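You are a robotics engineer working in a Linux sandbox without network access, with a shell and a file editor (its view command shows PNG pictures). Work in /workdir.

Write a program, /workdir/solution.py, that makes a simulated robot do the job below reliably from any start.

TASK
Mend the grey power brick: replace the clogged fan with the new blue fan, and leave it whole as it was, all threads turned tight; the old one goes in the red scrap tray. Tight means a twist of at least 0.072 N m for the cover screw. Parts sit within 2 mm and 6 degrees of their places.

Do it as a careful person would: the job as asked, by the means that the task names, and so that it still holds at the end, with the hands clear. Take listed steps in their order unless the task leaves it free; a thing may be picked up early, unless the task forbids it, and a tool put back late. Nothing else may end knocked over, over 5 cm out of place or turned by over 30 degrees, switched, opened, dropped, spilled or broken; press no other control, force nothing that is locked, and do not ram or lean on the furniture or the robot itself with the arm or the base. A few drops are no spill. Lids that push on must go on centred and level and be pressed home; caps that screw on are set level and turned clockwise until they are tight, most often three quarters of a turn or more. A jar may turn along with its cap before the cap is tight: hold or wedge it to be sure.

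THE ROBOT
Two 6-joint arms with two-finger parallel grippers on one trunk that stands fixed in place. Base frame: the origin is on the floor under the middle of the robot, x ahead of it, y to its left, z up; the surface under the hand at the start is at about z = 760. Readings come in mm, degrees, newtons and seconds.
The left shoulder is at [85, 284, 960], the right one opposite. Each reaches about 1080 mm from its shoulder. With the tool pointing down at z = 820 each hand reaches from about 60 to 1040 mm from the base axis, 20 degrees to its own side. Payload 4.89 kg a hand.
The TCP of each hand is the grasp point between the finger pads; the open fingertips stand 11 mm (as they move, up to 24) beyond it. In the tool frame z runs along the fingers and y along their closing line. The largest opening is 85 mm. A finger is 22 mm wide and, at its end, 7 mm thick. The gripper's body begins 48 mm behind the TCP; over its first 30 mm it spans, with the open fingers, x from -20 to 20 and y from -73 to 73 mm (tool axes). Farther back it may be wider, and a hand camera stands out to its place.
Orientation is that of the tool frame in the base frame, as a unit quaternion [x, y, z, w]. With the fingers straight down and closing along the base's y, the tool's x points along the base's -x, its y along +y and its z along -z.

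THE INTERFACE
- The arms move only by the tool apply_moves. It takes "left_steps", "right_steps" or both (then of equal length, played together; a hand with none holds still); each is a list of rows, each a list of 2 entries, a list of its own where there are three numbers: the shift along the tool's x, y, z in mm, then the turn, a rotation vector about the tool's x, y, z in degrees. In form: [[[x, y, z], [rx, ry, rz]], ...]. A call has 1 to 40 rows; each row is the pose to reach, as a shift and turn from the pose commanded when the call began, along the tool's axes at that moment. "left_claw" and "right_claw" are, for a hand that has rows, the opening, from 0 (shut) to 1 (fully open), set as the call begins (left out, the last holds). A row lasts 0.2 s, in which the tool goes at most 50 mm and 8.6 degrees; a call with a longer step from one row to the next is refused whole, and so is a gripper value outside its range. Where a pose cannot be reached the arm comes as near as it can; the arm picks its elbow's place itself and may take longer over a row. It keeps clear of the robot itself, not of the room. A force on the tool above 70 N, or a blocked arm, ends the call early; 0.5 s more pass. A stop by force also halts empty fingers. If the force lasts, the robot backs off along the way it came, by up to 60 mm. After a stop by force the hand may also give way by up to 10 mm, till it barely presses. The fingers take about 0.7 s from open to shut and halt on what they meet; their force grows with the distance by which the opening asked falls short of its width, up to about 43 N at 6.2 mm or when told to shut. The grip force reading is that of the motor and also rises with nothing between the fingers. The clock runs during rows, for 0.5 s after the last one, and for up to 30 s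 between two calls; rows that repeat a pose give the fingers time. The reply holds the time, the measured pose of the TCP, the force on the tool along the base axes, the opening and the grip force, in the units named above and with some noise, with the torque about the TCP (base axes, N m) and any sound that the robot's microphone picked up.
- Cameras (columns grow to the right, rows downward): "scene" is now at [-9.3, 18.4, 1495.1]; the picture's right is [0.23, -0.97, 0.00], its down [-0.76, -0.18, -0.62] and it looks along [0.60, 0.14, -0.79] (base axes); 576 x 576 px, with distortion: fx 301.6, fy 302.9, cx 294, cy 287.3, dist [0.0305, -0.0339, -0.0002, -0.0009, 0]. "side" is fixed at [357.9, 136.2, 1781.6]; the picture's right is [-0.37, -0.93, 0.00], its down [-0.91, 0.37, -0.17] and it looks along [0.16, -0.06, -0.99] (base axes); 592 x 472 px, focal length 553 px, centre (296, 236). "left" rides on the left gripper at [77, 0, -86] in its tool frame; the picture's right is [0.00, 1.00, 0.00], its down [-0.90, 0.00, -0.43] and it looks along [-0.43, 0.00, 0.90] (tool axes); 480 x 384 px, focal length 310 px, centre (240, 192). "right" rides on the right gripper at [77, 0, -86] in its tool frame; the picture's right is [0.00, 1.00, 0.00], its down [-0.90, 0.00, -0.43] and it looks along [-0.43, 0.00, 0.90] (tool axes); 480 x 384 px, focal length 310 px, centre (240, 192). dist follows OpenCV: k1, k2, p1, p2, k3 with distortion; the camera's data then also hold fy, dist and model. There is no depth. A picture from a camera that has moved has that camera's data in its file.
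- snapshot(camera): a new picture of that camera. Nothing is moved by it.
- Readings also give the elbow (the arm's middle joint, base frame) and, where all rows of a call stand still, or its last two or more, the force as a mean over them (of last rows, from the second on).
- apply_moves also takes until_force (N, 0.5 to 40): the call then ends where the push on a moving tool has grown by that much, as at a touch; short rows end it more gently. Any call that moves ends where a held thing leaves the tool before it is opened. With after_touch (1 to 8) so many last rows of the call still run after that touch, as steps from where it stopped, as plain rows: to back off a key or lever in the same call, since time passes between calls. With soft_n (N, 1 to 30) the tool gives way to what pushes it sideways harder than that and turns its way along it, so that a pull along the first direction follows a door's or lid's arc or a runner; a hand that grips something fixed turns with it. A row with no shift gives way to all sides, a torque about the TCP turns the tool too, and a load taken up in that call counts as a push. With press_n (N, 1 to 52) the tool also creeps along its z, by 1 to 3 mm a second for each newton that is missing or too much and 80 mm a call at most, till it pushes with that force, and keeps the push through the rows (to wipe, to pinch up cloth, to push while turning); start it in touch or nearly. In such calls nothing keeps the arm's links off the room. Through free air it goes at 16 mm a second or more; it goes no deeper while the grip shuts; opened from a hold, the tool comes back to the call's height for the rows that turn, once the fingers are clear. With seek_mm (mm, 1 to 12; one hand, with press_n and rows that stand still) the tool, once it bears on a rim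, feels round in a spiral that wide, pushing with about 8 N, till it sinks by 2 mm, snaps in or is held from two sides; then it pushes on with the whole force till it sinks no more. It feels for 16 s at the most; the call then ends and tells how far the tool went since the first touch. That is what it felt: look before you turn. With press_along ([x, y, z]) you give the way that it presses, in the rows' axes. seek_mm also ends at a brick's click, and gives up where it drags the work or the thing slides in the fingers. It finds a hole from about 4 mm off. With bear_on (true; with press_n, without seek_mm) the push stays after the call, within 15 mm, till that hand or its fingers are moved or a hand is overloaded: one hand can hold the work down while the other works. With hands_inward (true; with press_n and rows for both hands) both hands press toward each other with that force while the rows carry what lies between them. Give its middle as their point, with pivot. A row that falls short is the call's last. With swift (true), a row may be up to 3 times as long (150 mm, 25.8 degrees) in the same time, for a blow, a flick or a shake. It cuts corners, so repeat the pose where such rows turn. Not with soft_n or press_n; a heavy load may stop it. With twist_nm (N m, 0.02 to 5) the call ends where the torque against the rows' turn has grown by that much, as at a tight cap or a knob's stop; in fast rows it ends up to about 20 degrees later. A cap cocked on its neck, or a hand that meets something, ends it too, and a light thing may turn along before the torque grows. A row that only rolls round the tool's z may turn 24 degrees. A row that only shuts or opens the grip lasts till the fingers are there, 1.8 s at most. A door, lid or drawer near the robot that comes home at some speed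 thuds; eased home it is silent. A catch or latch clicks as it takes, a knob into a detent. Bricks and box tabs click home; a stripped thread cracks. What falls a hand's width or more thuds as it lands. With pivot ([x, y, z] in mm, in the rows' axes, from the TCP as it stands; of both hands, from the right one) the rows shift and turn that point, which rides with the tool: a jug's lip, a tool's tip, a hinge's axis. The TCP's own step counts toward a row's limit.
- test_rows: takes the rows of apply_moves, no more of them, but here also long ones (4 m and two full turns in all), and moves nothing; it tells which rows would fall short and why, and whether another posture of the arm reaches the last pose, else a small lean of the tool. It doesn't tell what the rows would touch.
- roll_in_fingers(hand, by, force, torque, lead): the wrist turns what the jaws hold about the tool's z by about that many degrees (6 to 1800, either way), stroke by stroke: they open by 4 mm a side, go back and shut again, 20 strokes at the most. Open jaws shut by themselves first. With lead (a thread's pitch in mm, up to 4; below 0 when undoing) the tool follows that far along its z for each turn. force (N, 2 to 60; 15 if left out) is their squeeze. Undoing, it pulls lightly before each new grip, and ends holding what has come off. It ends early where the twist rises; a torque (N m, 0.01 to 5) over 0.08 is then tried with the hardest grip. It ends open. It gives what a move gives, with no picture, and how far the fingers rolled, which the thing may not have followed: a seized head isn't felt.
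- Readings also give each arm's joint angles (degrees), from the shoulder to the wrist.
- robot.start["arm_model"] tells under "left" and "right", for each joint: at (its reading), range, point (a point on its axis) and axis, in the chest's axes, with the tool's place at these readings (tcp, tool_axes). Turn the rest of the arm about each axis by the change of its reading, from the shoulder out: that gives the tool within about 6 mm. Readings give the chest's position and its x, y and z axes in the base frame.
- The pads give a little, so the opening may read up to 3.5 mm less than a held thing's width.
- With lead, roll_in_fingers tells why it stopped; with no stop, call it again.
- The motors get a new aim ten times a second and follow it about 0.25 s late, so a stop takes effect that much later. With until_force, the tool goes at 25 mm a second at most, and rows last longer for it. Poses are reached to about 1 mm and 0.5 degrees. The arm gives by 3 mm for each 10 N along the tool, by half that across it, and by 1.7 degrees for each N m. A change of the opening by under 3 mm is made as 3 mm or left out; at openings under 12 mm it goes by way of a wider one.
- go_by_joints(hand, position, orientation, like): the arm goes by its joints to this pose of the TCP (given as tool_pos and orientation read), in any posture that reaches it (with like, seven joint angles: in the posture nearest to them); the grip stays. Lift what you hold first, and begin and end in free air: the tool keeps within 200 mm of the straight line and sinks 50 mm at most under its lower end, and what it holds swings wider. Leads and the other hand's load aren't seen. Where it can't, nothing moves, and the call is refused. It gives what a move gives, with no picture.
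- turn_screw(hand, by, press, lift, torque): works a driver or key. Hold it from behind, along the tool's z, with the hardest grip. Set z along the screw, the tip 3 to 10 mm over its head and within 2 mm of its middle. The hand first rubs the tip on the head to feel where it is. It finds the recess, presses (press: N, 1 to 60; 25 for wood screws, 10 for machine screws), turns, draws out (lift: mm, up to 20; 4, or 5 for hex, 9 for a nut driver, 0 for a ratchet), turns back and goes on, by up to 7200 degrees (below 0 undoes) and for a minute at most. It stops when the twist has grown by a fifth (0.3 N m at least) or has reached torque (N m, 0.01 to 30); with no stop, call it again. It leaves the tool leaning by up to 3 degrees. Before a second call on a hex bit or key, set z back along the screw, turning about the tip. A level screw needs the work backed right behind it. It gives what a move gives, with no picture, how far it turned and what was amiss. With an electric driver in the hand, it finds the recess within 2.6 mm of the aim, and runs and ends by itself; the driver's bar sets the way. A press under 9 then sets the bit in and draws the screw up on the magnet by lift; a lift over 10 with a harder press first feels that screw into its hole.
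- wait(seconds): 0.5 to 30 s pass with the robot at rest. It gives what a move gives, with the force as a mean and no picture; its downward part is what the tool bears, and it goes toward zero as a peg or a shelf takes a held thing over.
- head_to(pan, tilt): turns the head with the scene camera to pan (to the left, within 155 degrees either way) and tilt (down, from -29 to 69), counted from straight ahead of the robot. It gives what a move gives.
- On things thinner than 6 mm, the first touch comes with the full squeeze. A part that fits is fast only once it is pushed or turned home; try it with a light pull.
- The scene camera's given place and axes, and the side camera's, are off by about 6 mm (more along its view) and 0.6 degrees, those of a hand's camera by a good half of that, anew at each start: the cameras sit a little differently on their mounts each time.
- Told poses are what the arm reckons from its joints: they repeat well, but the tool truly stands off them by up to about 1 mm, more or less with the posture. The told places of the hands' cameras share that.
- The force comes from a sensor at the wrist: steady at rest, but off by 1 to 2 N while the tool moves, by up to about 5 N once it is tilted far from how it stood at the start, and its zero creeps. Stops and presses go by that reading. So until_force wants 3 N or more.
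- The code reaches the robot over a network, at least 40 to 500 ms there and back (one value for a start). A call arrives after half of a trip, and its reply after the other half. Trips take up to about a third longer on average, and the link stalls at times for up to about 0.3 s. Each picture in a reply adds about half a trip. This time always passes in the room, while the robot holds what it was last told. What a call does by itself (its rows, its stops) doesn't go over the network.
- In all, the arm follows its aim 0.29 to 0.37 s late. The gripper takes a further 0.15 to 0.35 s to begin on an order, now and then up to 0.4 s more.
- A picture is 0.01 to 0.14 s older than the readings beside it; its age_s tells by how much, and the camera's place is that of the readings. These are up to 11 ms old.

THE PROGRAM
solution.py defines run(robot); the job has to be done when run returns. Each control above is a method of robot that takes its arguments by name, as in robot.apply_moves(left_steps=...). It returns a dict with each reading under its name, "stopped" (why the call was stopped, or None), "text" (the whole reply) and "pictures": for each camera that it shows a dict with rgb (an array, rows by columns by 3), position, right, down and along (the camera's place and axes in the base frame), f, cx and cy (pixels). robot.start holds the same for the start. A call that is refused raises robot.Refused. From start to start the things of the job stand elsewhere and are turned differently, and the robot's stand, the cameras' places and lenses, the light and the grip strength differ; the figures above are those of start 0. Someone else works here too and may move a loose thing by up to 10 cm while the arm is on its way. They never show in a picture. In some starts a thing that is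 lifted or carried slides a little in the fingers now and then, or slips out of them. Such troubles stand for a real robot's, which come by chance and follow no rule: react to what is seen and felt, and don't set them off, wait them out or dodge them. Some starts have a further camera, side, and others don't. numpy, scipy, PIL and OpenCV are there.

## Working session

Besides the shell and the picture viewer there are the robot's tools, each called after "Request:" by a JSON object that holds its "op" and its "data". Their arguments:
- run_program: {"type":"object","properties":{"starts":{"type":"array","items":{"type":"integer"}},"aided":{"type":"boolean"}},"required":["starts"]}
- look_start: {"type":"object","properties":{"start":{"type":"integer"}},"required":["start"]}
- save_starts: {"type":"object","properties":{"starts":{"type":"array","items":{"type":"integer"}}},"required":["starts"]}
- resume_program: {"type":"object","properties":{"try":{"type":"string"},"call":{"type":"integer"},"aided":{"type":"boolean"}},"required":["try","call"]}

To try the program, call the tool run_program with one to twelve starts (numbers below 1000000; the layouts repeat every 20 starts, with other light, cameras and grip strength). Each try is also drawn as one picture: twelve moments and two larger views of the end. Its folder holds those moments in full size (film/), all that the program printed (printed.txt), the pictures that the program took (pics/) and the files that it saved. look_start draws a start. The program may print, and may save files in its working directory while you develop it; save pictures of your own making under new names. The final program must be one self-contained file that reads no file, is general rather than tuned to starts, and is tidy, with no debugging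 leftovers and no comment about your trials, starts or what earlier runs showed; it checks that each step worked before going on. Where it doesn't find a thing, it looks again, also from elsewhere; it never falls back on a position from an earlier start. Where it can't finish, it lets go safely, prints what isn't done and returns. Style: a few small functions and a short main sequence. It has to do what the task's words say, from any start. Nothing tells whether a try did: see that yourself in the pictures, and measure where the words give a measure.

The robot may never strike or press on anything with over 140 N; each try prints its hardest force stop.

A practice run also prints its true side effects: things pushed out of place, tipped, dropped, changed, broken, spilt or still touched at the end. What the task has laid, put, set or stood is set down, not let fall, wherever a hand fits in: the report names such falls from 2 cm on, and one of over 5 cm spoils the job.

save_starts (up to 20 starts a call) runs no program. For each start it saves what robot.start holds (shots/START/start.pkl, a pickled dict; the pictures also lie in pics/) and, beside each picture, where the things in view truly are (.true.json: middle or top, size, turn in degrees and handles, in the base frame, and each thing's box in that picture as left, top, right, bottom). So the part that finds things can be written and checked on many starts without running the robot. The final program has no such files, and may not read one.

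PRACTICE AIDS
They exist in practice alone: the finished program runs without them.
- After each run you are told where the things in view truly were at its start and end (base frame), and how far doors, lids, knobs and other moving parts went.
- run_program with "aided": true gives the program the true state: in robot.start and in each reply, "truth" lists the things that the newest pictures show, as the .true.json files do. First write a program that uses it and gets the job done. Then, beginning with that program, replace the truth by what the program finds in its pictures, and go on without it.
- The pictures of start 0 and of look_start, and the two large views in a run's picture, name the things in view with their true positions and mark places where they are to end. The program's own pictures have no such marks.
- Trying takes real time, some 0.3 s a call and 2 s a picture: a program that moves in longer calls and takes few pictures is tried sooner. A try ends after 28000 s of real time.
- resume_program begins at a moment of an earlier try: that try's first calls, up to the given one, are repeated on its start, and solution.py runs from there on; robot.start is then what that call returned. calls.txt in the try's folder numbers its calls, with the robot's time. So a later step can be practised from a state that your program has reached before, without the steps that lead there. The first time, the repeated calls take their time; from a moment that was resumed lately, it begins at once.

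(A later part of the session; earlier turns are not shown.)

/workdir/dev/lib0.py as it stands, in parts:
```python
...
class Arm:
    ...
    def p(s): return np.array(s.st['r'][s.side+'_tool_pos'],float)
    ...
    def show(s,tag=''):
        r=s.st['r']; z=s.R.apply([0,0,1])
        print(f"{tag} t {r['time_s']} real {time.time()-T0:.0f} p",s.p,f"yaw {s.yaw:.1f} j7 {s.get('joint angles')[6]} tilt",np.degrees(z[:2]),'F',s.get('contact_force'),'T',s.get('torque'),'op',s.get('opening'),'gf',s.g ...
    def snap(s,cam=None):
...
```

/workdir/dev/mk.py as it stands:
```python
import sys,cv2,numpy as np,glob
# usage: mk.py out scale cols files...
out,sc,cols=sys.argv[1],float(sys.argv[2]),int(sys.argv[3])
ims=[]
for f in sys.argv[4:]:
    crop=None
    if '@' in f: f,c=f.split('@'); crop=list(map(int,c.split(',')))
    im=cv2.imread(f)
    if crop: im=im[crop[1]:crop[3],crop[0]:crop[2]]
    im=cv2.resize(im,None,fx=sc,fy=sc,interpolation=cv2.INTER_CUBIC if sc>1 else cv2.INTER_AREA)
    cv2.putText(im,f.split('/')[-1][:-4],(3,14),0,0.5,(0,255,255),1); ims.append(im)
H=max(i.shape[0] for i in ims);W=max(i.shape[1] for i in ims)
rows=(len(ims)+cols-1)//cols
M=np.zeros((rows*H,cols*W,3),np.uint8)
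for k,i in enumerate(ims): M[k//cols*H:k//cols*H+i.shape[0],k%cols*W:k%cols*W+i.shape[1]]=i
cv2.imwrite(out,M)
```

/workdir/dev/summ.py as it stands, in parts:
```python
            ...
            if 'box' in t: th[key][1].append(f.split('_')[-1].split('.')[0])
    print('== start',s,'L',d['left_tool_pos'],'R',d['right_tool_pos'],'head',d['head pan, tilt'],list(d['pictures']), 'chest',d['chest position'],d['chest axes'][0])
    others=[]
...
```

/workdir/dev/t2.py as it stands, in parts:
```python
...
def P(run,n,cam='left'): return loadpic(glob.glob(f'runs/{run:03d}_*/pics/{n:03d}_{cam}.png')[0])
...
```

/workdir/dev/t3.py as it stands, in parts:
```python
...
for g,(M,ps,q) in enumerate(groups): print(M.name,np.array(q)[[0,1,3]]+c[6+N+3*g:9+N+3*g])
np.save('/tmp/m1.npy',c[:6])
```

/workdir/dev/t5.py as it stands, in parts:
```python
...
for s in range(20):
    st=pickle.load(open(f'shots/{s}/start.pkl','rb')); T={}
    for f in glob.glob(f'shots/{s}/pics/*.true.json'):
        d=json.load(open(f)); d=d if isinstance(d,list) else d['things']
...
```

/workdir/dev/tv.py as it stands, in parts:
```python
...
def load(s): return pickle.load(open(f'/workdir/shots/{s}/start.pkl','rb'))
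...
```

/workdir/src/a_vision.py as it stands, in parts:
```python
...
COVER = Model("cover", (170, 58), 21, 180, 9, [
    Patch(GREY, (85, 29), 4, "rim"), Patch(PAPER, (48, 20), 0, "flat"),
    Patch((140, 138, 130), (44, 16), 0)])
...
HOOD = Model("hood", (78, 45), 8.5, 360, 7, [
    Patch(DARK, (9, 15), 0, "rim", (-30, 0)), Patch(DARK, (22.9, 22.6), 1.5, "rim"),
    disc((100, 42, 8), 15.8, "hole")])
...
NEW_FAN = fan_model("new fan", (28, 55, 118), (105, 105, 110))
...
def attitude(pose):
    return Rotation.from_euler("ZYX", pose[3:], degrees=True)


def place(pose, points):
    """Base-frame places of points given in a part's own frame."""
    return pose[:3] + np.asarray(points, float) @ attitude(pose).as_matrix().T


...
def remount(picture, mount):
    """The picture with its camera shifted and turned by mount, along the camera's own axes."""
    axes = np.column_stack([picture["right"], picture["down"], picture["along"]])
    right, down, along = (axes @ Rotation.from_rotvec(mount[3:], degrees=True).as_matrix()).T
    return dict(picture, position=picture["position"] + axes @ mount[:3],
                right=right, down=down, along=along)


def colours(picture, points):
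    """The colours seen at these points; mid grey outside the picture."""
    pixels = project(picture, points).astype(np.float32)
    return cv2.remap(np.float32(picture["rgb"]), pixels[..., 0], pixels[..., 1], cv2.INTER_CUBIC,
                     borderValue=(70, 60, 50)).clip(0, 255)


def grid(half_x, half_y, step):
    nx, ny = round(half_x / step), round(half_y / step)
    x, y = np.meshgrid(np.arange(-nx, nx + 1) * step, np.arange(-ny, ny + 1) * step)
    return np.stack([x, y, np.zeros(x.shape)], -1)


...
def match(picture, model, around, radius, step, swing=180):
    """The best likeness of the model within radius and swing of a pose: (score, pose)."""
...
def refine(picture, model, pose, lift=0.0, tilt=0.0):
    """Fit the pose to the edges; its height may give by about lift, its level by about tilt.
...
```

View /workdir/start0/pics/000_scene.png

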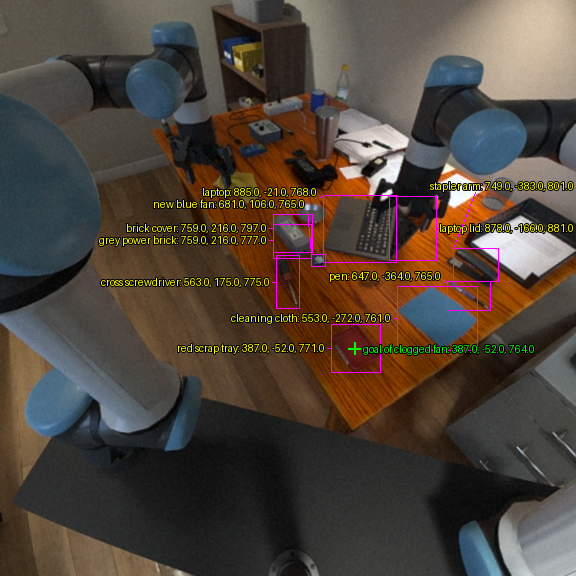

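```bash
cd /workdir; python dev/mk.py dev/a.png 0.9 4 runs/015*/pics/{227,229,246,251,255,258}_left.png runs/016*/pics/{263,274,280,284}_left.png runs/017*/pics/{297,305,312,320}_left.png runs/020*/pics/{336,360}_left.png 2>&1 | tail -3; ls runs/016*/pics runs/017*/pics runs/020*/pics | tr '\n' ' ' | sed 's/[0-9]*_[a-z]*.json//g' | tr -s ' '; cat shots/0/pics/000_side.true.json | head -c 3500
```

```text
    im=cv2.resize(im,None,fx=sc,fy=sc,interpolation=cv2.INTER_CUBIC if sc>1 else cv2.INTER_AREA)
cv2.error: OpenCV(4.12.0) /io/opencv/modules/imgproc/src/resize.cpp:4208: error: (-215:Assertion failed) !ssize.empty() in function 'resize'

runs/016_start0/pics: 263_left.png 265_left.png 267_left.png 269_left.png 271_left.png 274_left.png 276_left.png 278_left.png 280_left.png 282_left.png 284_left.png runs/017_start0/pics: 286_left.png 289_left.png 292_left.png 297_left.png 299_left.png 301_left.png 303_left.png 309_left.png 311_left.png 320_left.png runs/020_start0/pics: 323_left.png 325_left.png 327_left.png 329_left.png 331_left.png 336_left.png 338_left.png 341_left.png 343_left.png 344_scene.png 349_left.png 351_left.png 354_left.png 358_left.png 360_left.png {"time_s": 0.0, "things": [{"name": "grey power brick", "centre": [759.0, 216.0, 777.0], "size": [170.0, 58.0, 35.0], "yaw": -137.0, "tilt": 0, "foot_top_z": [760.0, 795.0], "box": [130, 144, 224, 183]}, {"name": "new blue fan", "centre": [681.0, 106.0, 765.0], "size": [40.0, 40.0, 10.0], "yaw": 23.0, "tilt": 0, "foot_top_z": [760.0, 770.0], "box": [232, 154, 260, 182]}, {"name": "brick cover", "centre": [759.0, 216.0, 797.0], "size": [170.0, 58.0, 21.0], "yaw": -137.0, "tilt": 0, "foot_top_z": [787.0, 808.0], "box": [125, 113, 222, 179]}, {"name": "cover screw", "centre": [801.0, 282.0, 799.0], "size": [9.0, 9.0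, 26.0], "yaw": -137.0, "tilt": 0, "foot_top_z": [786.0, 812.0]}, {"name": "cover screw", "centre": [828.0, 253.0, 799.0], "size": [9.0, 9.0, 26.0], "yaw": -137.0, "tilt": 0, "foot_top_z": [786.0, 812.0]}, {"name": "cover screw", "centre": [690.0, 178.0, 799.0], "size": [9.0, 9.0, 26.0], "yaw": -137.0, "tilt": 0, "foot_top_z": [786.0, 812.0]}, {"name": "cover screw", "centre": [718.0, 149.0, 799.0], "size": [9.0, 9.0, 26.0], "yaw": -137.0, "tilt": 0, "foot_top_z": [786.0, 812.0]}, {"name": "scrap", "top": [387.0, -52.0, 764.0], "size": [104.0, 79.0], "yaw": -138.0}, {"name": "laptop power button", "centre": [726.0, -90.0, 769.0], "handles": [[724.0, -90.0, 769.0]], "moves": "slides", "axis": [1.0, -0.05, 0.0], "now": -0.0, "shut_open": [0.0, 2.0]}, {"name": "red scrap tray", "centre": [387.0, -52.0, 771.0], "size": [110.0, 85.0, 22.0], "yaw": -138.0, "tilt": 0, "foot_top_z": [760.0, 782.0], "box": [347, 247, 420, 314]}, {"name": "cleaning cloth", "centre": [553.0, -272.0, 761.0], "corners": [[563.0, -382.0, 761.0], [661.0, -259.0, 761.0], [540.0, -159.0, 761.0], [442.0, -281.0, 761.0]], "top_z": 762.0, "own_corners": [[540.0, -159.0, 761.0], [442.0, -281.0, 761.0], [563.0, -382.0, 761.0], [661.0, -259.0, 761.0]], "lies_open": 1.0, "box": [402, 116, 497, 210]}, {"name": "cross screwdriver", "centre": [563.0, 175.0, 775.0], "size": [204.0, 34.0, 31.0], "yaw": -149.0, "tilt": 0, "foot_top_z": [760.0, 791.0], "handles": [[612.0, 204.0, 775.0]], "box": [187, 199, 276, 272]}, {"name": "laptop lid", "centre": [878.0, -166.0, 881.0], "handles": [[876.0, -201.0, 987.0]], "moves": "turns", "axis": [1.0, -0.05, 0.0], "pivot": [879.0, -130.0, 778.0], "now": 108.1, "shut_open": [0.0, 125.0], "box": [309, 0, 402, 104]}, {"name": "pen", "centre": [647.0, -364.0, 765.0], "size": [142.0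, 12.0, 10.0], "yaw": -127.0, "tilt": 0, "foot_top_z": [760.0, 770.0]}, {"name": "stapler arm", "centre": [749.0, -383.0, 801.0], "handles": [[771.0, -348.0, 816.0]], "moves": "turns", "axis": [-0.84, 0.54, 0.0], "pivot": [717.0, -431.0, 784.0], "now": -0.0, "shut_open": [0.0, 9.0]}, {"name": "laptop", "centre": [885.0, -21.0, 768.0], "size": [310.0, 225.0, 16.0], "yaw": 177.0, "tilt": 0, "foot_top_z": [760.0, 776.0], "handles": [[730.0, -13.0, 769.0], [1040.0, -29.0, 769.0]], "box": [192, 0, 348, 140]}]}
```

```bash
cd /workdir; python dev/mk.py dev/a.png 0.9 4 runs/015*/pics/{227,229,246,251,255,258}_left.png runs/016*/pics/{263,274,280,284}_left.png runs/017*/pics/{297,303,311,320}_left.png runs/020*/pics/{336,360}_left.png 2>&1 | tail -3
```

```text
(no output)
```

View /workdir/dev/a.png

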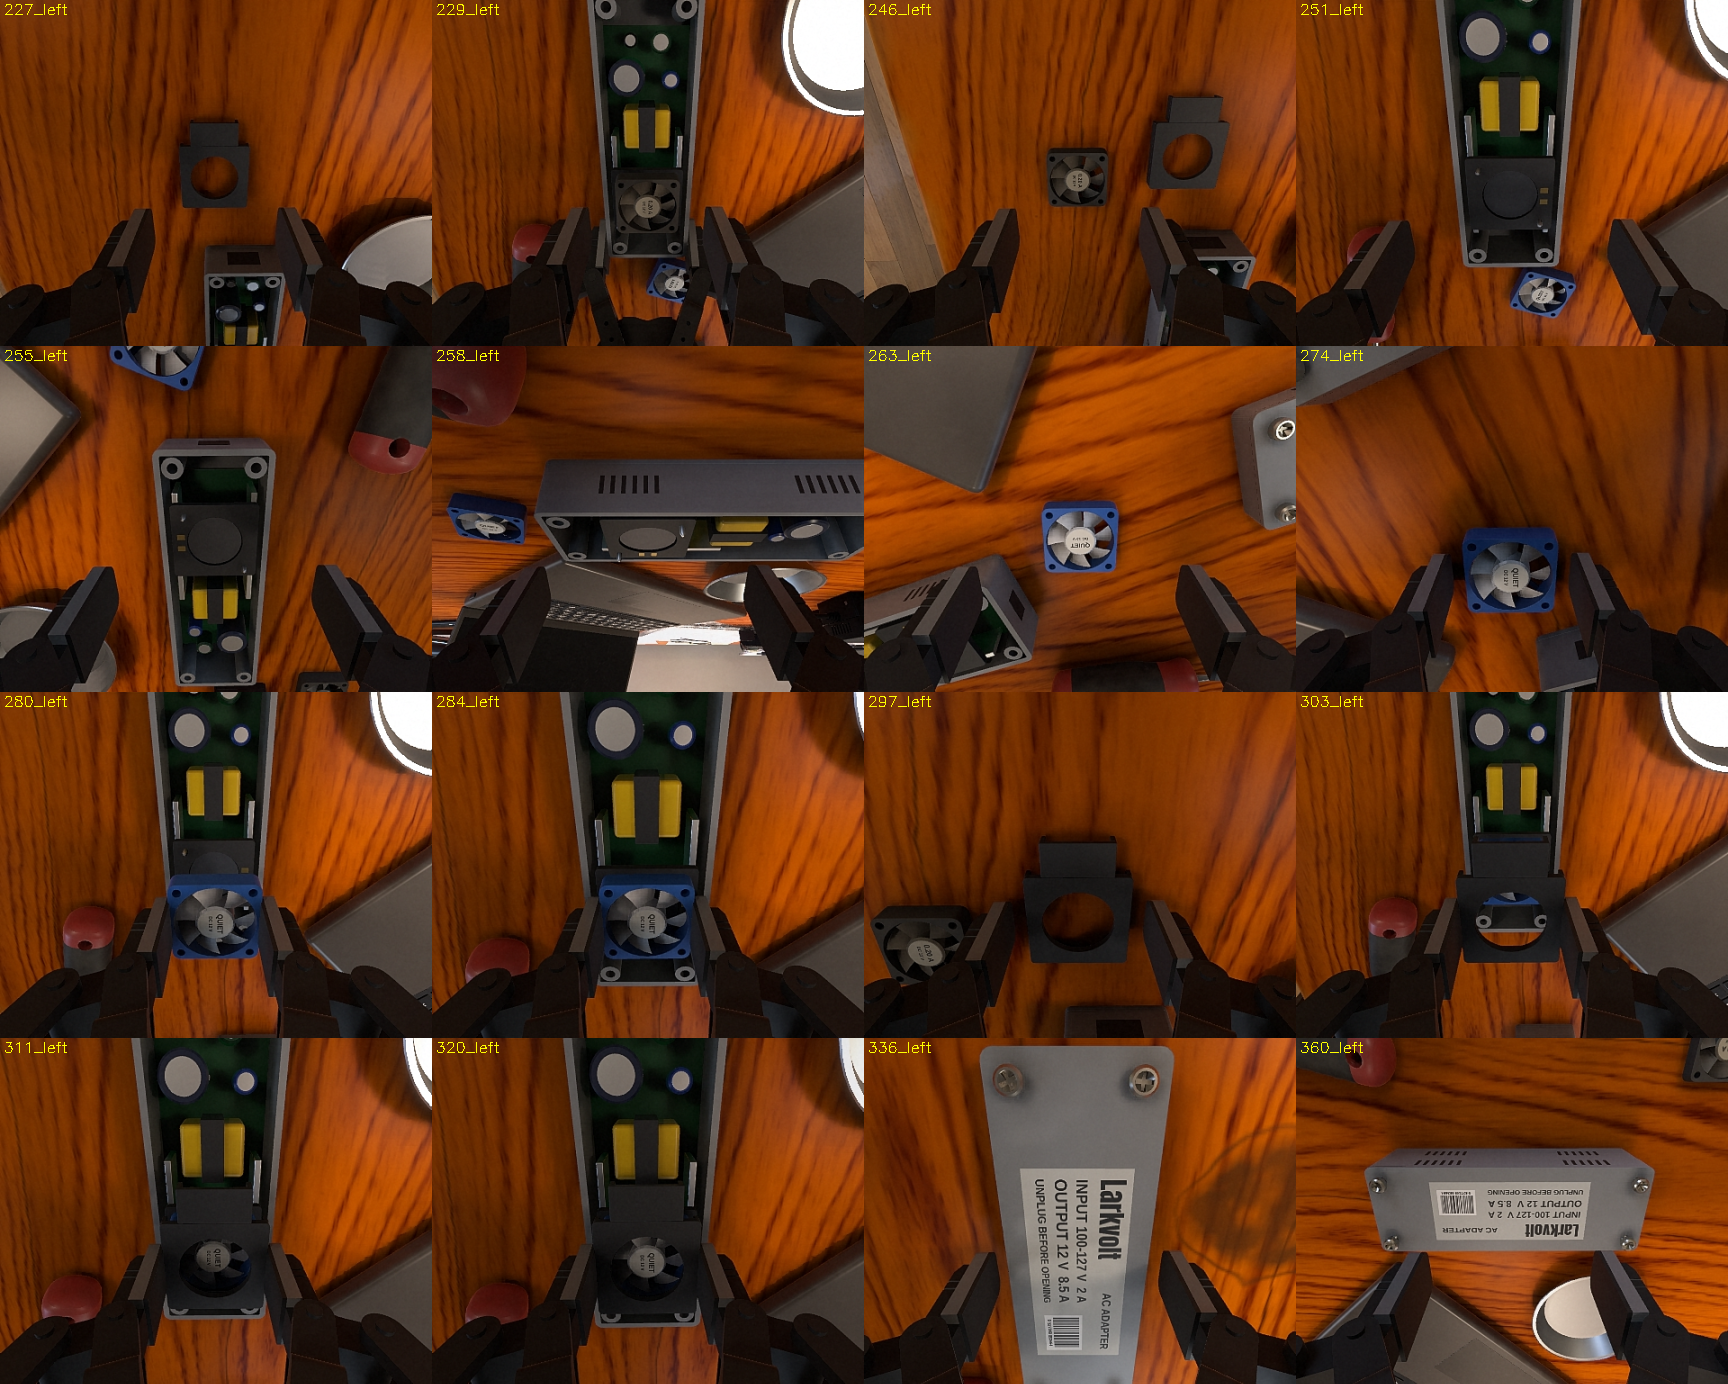

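```bash
cd /workdir; cat > dev/t6.py <<'E'
import sys; sys.path.insert(0,'dev')
from t2 import *
st=pickle.load(open('shots/0/start.pkl','rb'))
print({k:(v if k!='joints' else v[:2]) for k,v in st['arm_model']['left'].items()} if isinstance(st['arm_model']['left'],dict) else st['arm_model']['left'][:2]); print([k for k in st if not k.startswith(('left','right'))])
ims=[]
for s in range(20):
    st=pickle.load(open(f'shots/{s}/start.pkl','rb')); T={}
    for f in glob.glob(f'shots/{s}/pics/*.true.json'):
        for t in json.load(open(f))['things']: T[t['name']]=t
    b=T['grey power brick']; B=np.array([*b['centre'][:2],0,b['yaw'],0,0.])
    def loc(p): return tuple(int(v) for v in attitude(B).inv().apply(np.array([*p[:2],0])-B[:3])[:2])
    print(s,np.int32(st['left_tool_pos']),np.int32(st['right_tool_pos']),st['head pan, tilt'],' '.join(f"{n.split()[-1][:6]}{loc(t['centre'])}" for n,t in T.items() if 'centre' in t and np.hypot(*loc(t['centre']))<420 and 'brick' not in n and 'cover' not in n and 'butt' not in n).replace(', ',','))
    for cam in ('left','right'):
        rgb=cv2.GaussianBlur(np.float32(st['pictures'][cam]['rgb']),(0,0),1.5); r,g,bl=np.moveaxis(rgb,-1,0)
        m=((r-bl)/(r+bl+10)>0.58)&((g-bl)/(r-bl+1e-3)>0.17)&((g-bl)/(r-bl+1e-3)<0.62)
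        im=st['pictures'][cam]['rgb'][...,::-1].copy(); im[~m]=im[~m]*0.6+np.array([100,100,0])*0.9
        ims.append(cv2.resize(im,None,fx=.45,fy=.45,interpolation=cv2.INTER_AREA))
cv2.imwrite('dev/a.png',np.vstack([np.hstack(ims[i:i+8]) for i in range(0,40,8)]))
E
python dev/t6.py
```

```text
{'at': [-10.29, 2.89, 0.01, 97.0, 99.9, 90.0, -10.3], 'range': [[-170.0, 170.0], [-95.0, 112.0], [0.0, 0.0], [2.0, 164.0], [-66.0, 273.0], [-170.0, 170.0], [-175.0, 175.0]], 'point': [[60.0, 420.0, 0.0], [84.6, 284.2, 0.0], [84.6, 284.2, 0.0], [82.3, 416.9, 424.5], [462.3, 485.9, 357.1], [485.0, 360.9, 357.1], [583.4, 378.8, 257.1]], 'axis': [[0.0, 0.0, -1.0], [-0.1786, 0.9839, 0.0], [0.0, 0.0, 0.0], [-0.1786, 0.9839, 0.0], [0.1786, -0.9839, 0.0], [0.9839, 0.1786, 0.0002], [-0.0002, 0.0, 1.0]], 'slides': [False, False, False, False, False, False, False], 'tcp': [583.4, 378.8, 115.1], 'tool_axes': [[-1.0, 0.0002, -0.0002], [0.0002, 1.0, 0.0], [0.0002, 0.0, -1.0]]}
['stopped', 'text', 'time_s', 'chest position', 'chest axes', 'head pan, tilt', 'pictures', 'arm_model']
0 [ 583  378 1075] [ 553  -88 1062] [13.5, 51.8] fan(132,27) screwd(171,-103) lid(173,360) laptop(69,259)
1 [ 632  202 1005] [ 517 -365 1044] [-6.9, 43.7] fan(-301,-73) screwd(-104,-139) cloth(164,188) pen(164,320) tray(101,-110) arm(107,406) staple(106,405) dish(-398,129)
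2 [ 574  223 1082] [ 620 -174 1103] [-7.0, 42.4] fan(100,-90) screwd(-61,-108) tray(256,-86)
3 [ 616  442 1100] [ 537 -160 1080] [6.1, 55.0] fan(185,-88) tray(316,-226) lid(312,263) screwd(59,-183)
4 [ 554  338 1077] [ 615 -140 1069] [-2.2, 31.5] fan(181,20) screwd(188,-97) tray(366,-2)
5 [ 509  303 1014] [ 524 -196 1094] [-8.1, 53.0] fan(228,-88) screwd(84,-76) tray(348,-8) lid(17,364)
6 [ 636  471 1025] [ 550 -106 1060] [9.2, 54.3] fan(277,-10) screwd(166,-77)
7 [ 628  398 1002] [ 529 -182 1108] [1.7, 54.5] fan(178,-10) screwd(71,-107) tray(388,-139) lid(166,365)
8 [ 435  411 1072] [ 473  -39 1110] [7.4, 44.9] fan(165,26) tray(287,54) screwd(138,-55)
9 [ 658  322 1108] [ 640 -298 1005] [-4.4, 54.9] fan(161,-83) cloth(285,223) lid(-34,345) tray(279,-20) screwd(-49,-126) laptop(-130,237)
10 [ 516  216 1058] [ 645 -206 1027] [3.3, 53.2] fan(-196,-124) cloth(258,285) lid(-76,355) screwd(99,-81) tray(297,-25)
11 [ 595  283 1019] [ 654 -296 1090] [-4.7, 52.8] fan(188,19) screwd(151,-115) lid(73,386) tray(339,26)
12 [ 682  350 1013] [ 660 -234 1041] [-1.3, 50.6] fan(205,-13) screwd(151,-94) tray(419,1) laptop(18,297)
13 [ 609  460 1047] [ 550 -107 1074] [4.2, 35.0] fan(234,70) cloth(-385,-71) screwd(258,-22)
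14 [ 601  337 1037] [ 598 -205 1052] [0.4, 55.5] fan(161,-10) cloth(326,238) screwd(20,-101) tray(288,-80) lid(14,377)
15 [ 630  381 1031] [ 632 -143 1024] [-1.7, 51.8] fan(109,-134) cloth(244,235) screwd(-63,-102) lid(-72,362) tray(233,-102)
16 [ 559  357 1103] [ 545 -131 1040] [-11.8, 52.7] fan(168,-26) tray(379,-127) screwd(103,-162) lid(202,332)
17 [ 539  299 1067] [ 533 -170 1060] [6.0, 34.2] fan(198,2) tray(314,-95) screwd(112,-103)
18 [ 501  250 1110] [ 576 -174 1052] [-1.5, 47.9] fan(167,29) tray(346,120) screwd(187,-43) lid(18,414)
19 [ 208  916 1022] [ 466   85 1061] [43.3, 51.3] fan(166,48) cloth(-323,87)
```

View /workdir/dev/a.png

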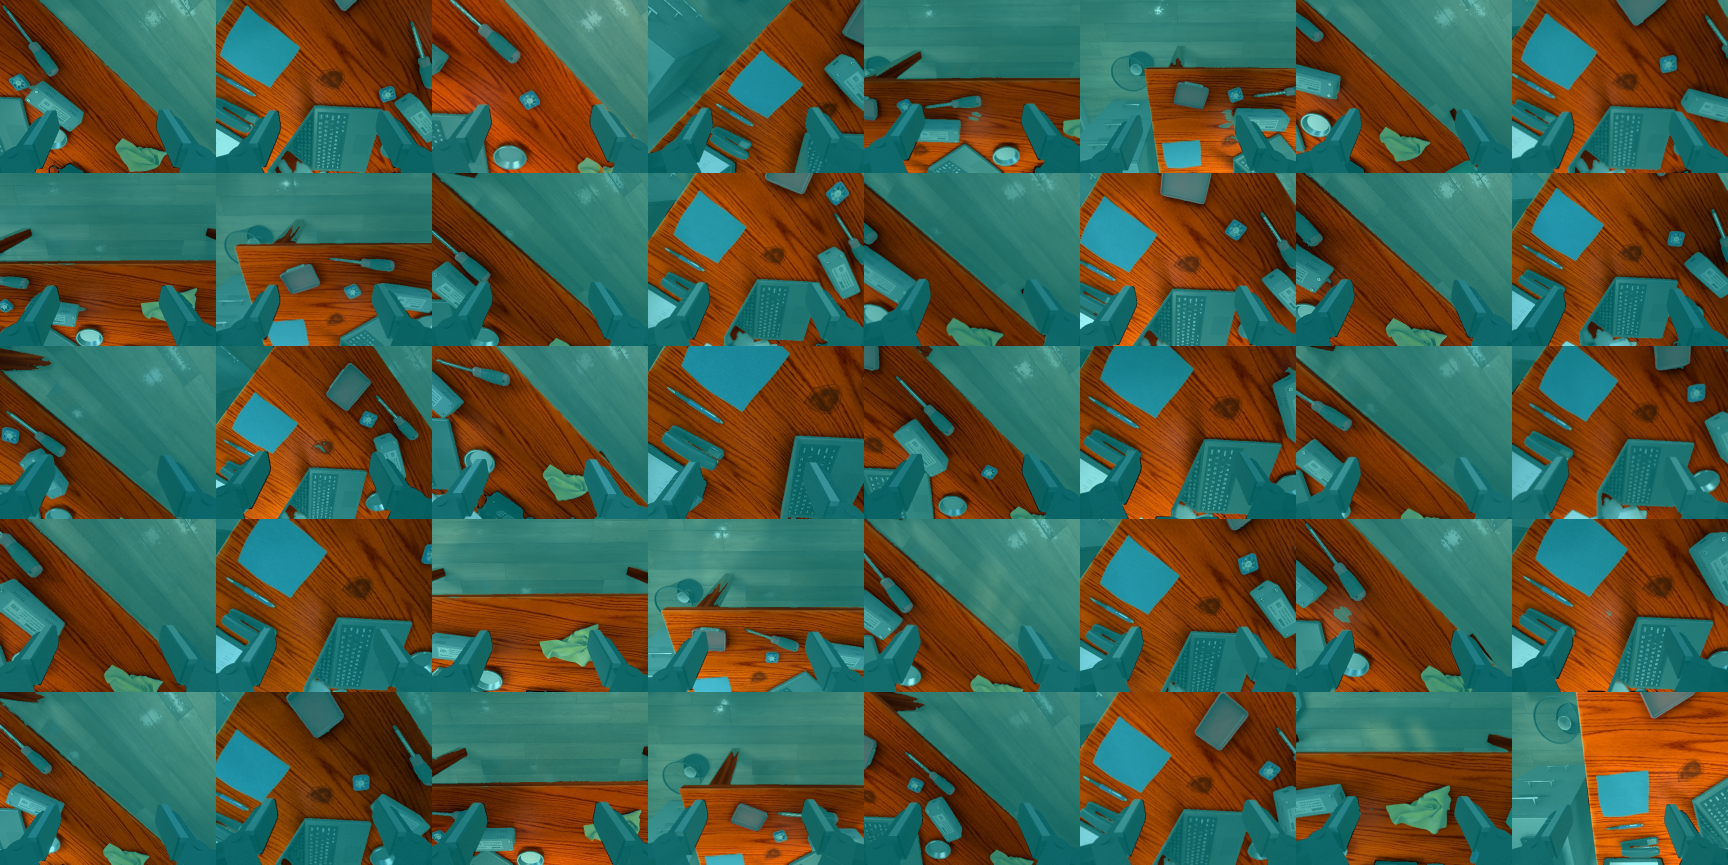

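```bash
cd /workdir; cat > dev/t7.py <<'E'
import sys; sys.path.insert(0,'dev')
from t2 import *
m=np.load('/tmp/m1.npy'); print(m)
p=remount(P(20,360),m); s,q=match(p,COVER,np.array([761,214,808,-137,0,0.]),30,2,20); a,q=refine(p,COVER,q,lift=3)
A=colours(p,place(q,grid(50,22,0.125)))[::-1]
p=remount(P(16,263),m); s,q=match(p,NEW_FAN,np.array([681,106,770,23,0,0.]),30,1.5,20); a,q=refine(p,NEW_FAN,q,lift=3)
B=colours(p,place(q,grid(11,11,0.0625)))[::-1]
im=np.uint8(np.hstack([A,B]))[...,::-1].copy()
for x in range(-50,51,10): cv2.putText(im,str(x),(int(400+8*x)-5,350),0,.4,(0,255,255)); cv2.line(im,(400+8*x,325),(400+8*x,338),(0,255,255))
for y in range(-20,21,5): cv2.putText(im,str(y),(0,int(176-8*y)+4),0,.4,(0,255,255))
for y in range(-10,11,2): cv2.putText(im,str(y),(805,int(176-16*y)+4),0,.4,(0,255,255)); cv2.putText(im,str(y),(801+176+16*y-5,350),0,.4,(0,255,255))
cv2.imwrite('dev/a.png',im)
print('in hand')
for r,ns,M,dz in ((16,(276,278,280,282,284),NEW_FAN,-14.2),(17,(299,301,303,309,311),HOOD,-15.1),(20,(338,341,343,349,351,354),COVER,-9)):
    for n in ns:
        p0=P(r,n); p=remount(p0,m)
        ax=np.column_stack([p0['right'],p0['down'],p0['along']])@np.linalg.inv(np.array([[0,1,0],[-.9,0,-.43],[-.43,0,.9]]).T)
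        tcp=p0['position']-ax@[77,0,-86]; yaw=np.degrees(np.arctan2(-ax[0,1],ax[1,1]))
        e=np.array([*(tcp+[0,0,dz]),yaw,0,0]); s,q=match(p,M,e,8,1,6)
        out=f'{M.name} {n} s {s:.2f}'
        for kw in (dict(lift=1),dict(lift=3,tilt=3)):
            a,w=refine(p,M,q,**kw); out+=f' | {a:.2f} {attitude(e).inv().apply(w[:3]-e[:3])} {w[3:]-e[3:]}'
        print(out)
E
python dev/t7.py; grep -h -o "{'heard.*" runs/01[57]*/printed.txt | head -3; grep -h -o "the call.*\|stopped.*" runs/*/printed.txt | cut -c1-120 | sort | uniq -c | sort -rn | head
```

```text
[ 0.4  -0.49  1.13 -0.32  0.19  0.42]
in hand
new fan 276 s 0.58 | 0.67 [ 0.05  0.09 -0.24] [-0.02 -0.    0.  ] | 0.71 [ 0.22  0.1  -0.51] [-0.   -0.4   0.05]
new fan 278 s 0.58 | 0.72 [ 0.1   0.1  -0.38] [ 0.02 -0.    0.  ] | 0.70 [ 0.29  0.1  -0.67] [-0.03 -0.37  0.05]
new fan 280 s 0.54 | 0.76 [ 0.11  0.17 -0.31] [-0.11 -0.    0.  ] | 0.70 [ 0.25  0.16 -0.53] [ 0.02 -0.27  0.42]
new fan 282 s 0.37 | 0.76 [ 0.03 -0.02 -0.14] [ 0.13 -0.   -0.  ] | 0.74 [ 0.19 -0.02 -0.38] [ 0.   -0.39 -0.3 ]
new fan 284 s 0.33 | 0.76 [ 0.05 -0.02 -0.16] [ 0.12 -0.   -0.  ] | 0.76 [ 0.14 -0.03 -0.3 ] [ 0.05 -0.32 -0.25]
hood 299 s 0.68 | 0.50 [-0.38  0.09  1.08] [-0.14 -0.   -0.  ] | 0.65 [-0.11  0.07  0.45] [-0.19 -0.69 -0.38]
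hood 301 s 0.38 | 0.73 [-0.52  0.15  1.1 ] [-0.15 -0.    0.  ] | 0.74 [-0.39  0.15  0.8 ] [-0.11 -0.63  0.3 ]
hood 303 s 0.48 | 0.21 [ 3.24 -0.04 -4.38] [ 1.88  0.   -0.  ] | 0.39 [ 2.19 -0.02  0.21] [0.92 4.78 0.95]
hood 309 s 0.34 | 0.39 [0.15 0.23 1.31] [-0.28  0.   -0.  ] | 0.33 [0.3  0.35 0.46] [-0.02  0.71 -2.93]
hood 311 s 0.33 | 0.22 [ 9.51 -1.85 -7.98] [ 0.08 -0.   -0.  ] | 0.24 [4.16 0.43 0.15] [-0.11  7.11  0.03]
cover 338 s 0.67 | 0.93 [-0.02 -0.04 -0.27] [-0.33 -0.   -0.  ] | 0.91 [-0.06 -0.03 -0.14] [-0.33 -0.19 -0.11]
cover 341 s 0.62 | 0.92 [-0.05 -0.01 -0.22] [-0.33 -0.   -0.  ] | 0.91 [-0.07 -0.   -0.15] [-0.32 -0.12  0.  ]
cover 343 s 0.64 | 0.91 [-0.08  0.05 -0.14] [-0.33  0.    0.  ] | 0.91 [-0.07  0.03 -0.15] [-0.32  0.02  0.17]
cover 349 s 0.65 | 0.91 [-0.15 -0.08 -0.09] [-0.3  0.  -0. ] | 0.92 [-0.11 -0.05 -0.15] [-0.31  0.2  -0.29]
cover 351 s 0.65 | 0.91 [ 0.08  0.04 -0.15] [-0.51 -0.    0.  ] | 0.91 [ 0.05  0.03 -0.12] [-0.51 -0.13  0.11]
cover 354 s 0.65 | 0.92 [ 0.07 -0.05 -0.19] [-0.49 -0.   -0.  ] | 0.92 [ 0.05 -0.03 -0.15] [-0.49 -0.14 -0.13]
      2 stopped', 'text', 'time_s', 'left_tool_pos', 'left_orientation', 'left_contact_force', 'left_torque', 'left_opening', 'l
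      2 stopped in row 3 (left ha       [([765.0, 212.0, 777.0], -140.0, 0), ([720.0, 147.0, 799.0], 43.0, 0)]
      2 stopped in row 13 (left hand): the force on the tool changed by as much as was asked; the  
      1 stopped': None, 'time_s': 616.3, 'fingers rolled': 60.0, 'strokes': 1, 'pictures': {}}
      1 stopped', 'text', 'taken', 'truth', 'pictures'])
      1 stopped in row 9 (left hand): the force on the tool changed by as much as was asked; the c 
      1 stopped in row 8 (left hand): the torque grew by the amount asked; the commanded pose is now the measured one
      1 stopped in row 8 (left hand): the torque grew by the amount asked; the commanded pose is n 
      1 stopped in row 8 (left hand): the force on the tool changed by as much as was asked; the c 
      1 stopped in row 8 (       [([767.0, 212.0, 777.0], -142.0), ([720.0, 149.0, 799.0], 32.0)]
```

View /workdir/dev/a.png

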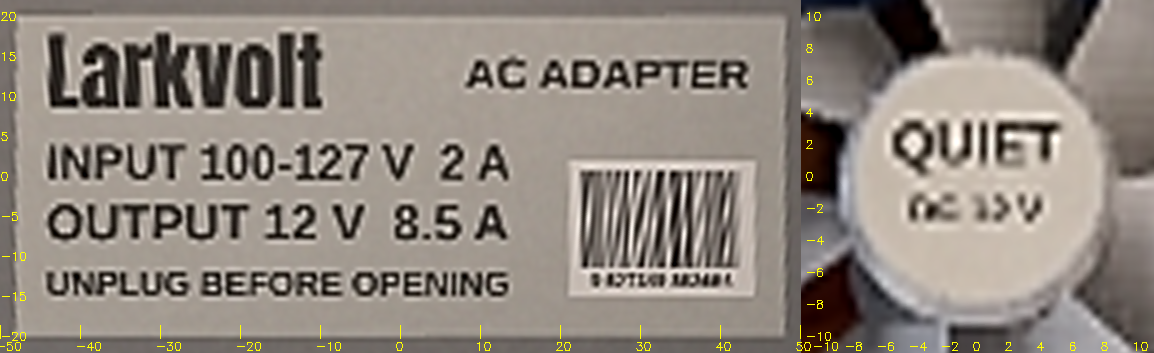

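```bash
cd /workdir; grep -h -o "heard.\{0,60\}" runs/01[57]*/printed.txt runs/01[57]*/calls.txt | head -4; tail -5 runs/017*/calls.txt | cut -c1-300; ls runs/017*/; python - <<'E'
import pickle
st=pickle.load(open('shots/0/start.pkl','rb')); print(st['text'][:600]); print(st['pictures']['scene'].keys())
E
```

```text
265 471.2 s apply_moves
266 472.9 s apply_moves
267 474.6 s apply_moves
268 476.4 s apply_moves
269 476.5 s snapshot
calls.txt
film
film.png
pics
printed.txt
solution.py
time_s: 0.0
left_tool_pos: [583.3, 378.9, 1075.0]
left_orientation: [0.0, 1.0, 0.0, 0.0]
left_contact_force: [-0.2, -0.1, -0.2]
left_torque: [0.01, -0.03, 0.0]
left_opening: 85.2
left_grasp_force: 0.0
left_joint angles: [-10.3, 2.9, 0.0, 97.0, 99.9, 90.0, -10.3]
left_elbow: [82.1, 417.0, 1384.1]
right_tool_pos: [553.5, -88.7, 1062.9]
right_orientation: [0.0, 1.0, 0.001, 0.0]
right_contact_force: [0.1, 0.0, 0.1]
right_torque: [0.0, 0.02, 0.0]
right_opening: 85.2
right_grasp_force: 0.0
right_joint angles: [20.8, 12.7, 0.0, 87.6, 100.2, 89.9, 20.8]
right_elbow: [145.0, -380.1, 1375.0]
chest posit
dict_keys(['position', 'right', 'down', 'along', 'f', 'cx', 'cy', 'fy', 'dist', 'model', 'age_s', 'rgb'])
```

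```bash
cd /workdir; grep -r -h -o ".\{0,40\}\(pop\|snap'\|snap\b\).\{0,40\}" runs/*/printed.txt | head -6; grep -l heard runs/*/solution.py | head -3; grep -h "heard" runs/*/solution.py | head -3
```

```text
0],c[1],840],down(yaw-90)); L.show(); L.snap()
step=1,until_force=4); L.show('set'); L.snap(); tr(st)
step=1,until_force=4); L.show('set'); L.snap(); tr(st)
step=1,until_force=4); L.show('set'); L.snap()
0.16, 0.04] op 45.1 gf 41.7  {'heard': 'pop'}
0.09, 0.02] op 45.1 gf 42.6  {'heard': 'snap'}
runs/022_start0/solution.py
runs/023_start0/solution.py
runs/024_start0/solution.py
    print('   Tz',a,'yaw %.1f'%L.yaw,L.get('contact_force'),L.st['r'].get('heard'))
    print('   Tz',a,'yaw %.1f'%L.yaw,L.p,L.get('contact_force'),L.get('opening'),L.st['r'].get('heard'),end='')
    print('   Tz',a,'yaw %.1f'%L.yaw,L.p,L.get('contact_force'),L.get('opening'),L.st['r'].get('heard'),(L.st['r']['stopped'] or '')[:25],end='')
```

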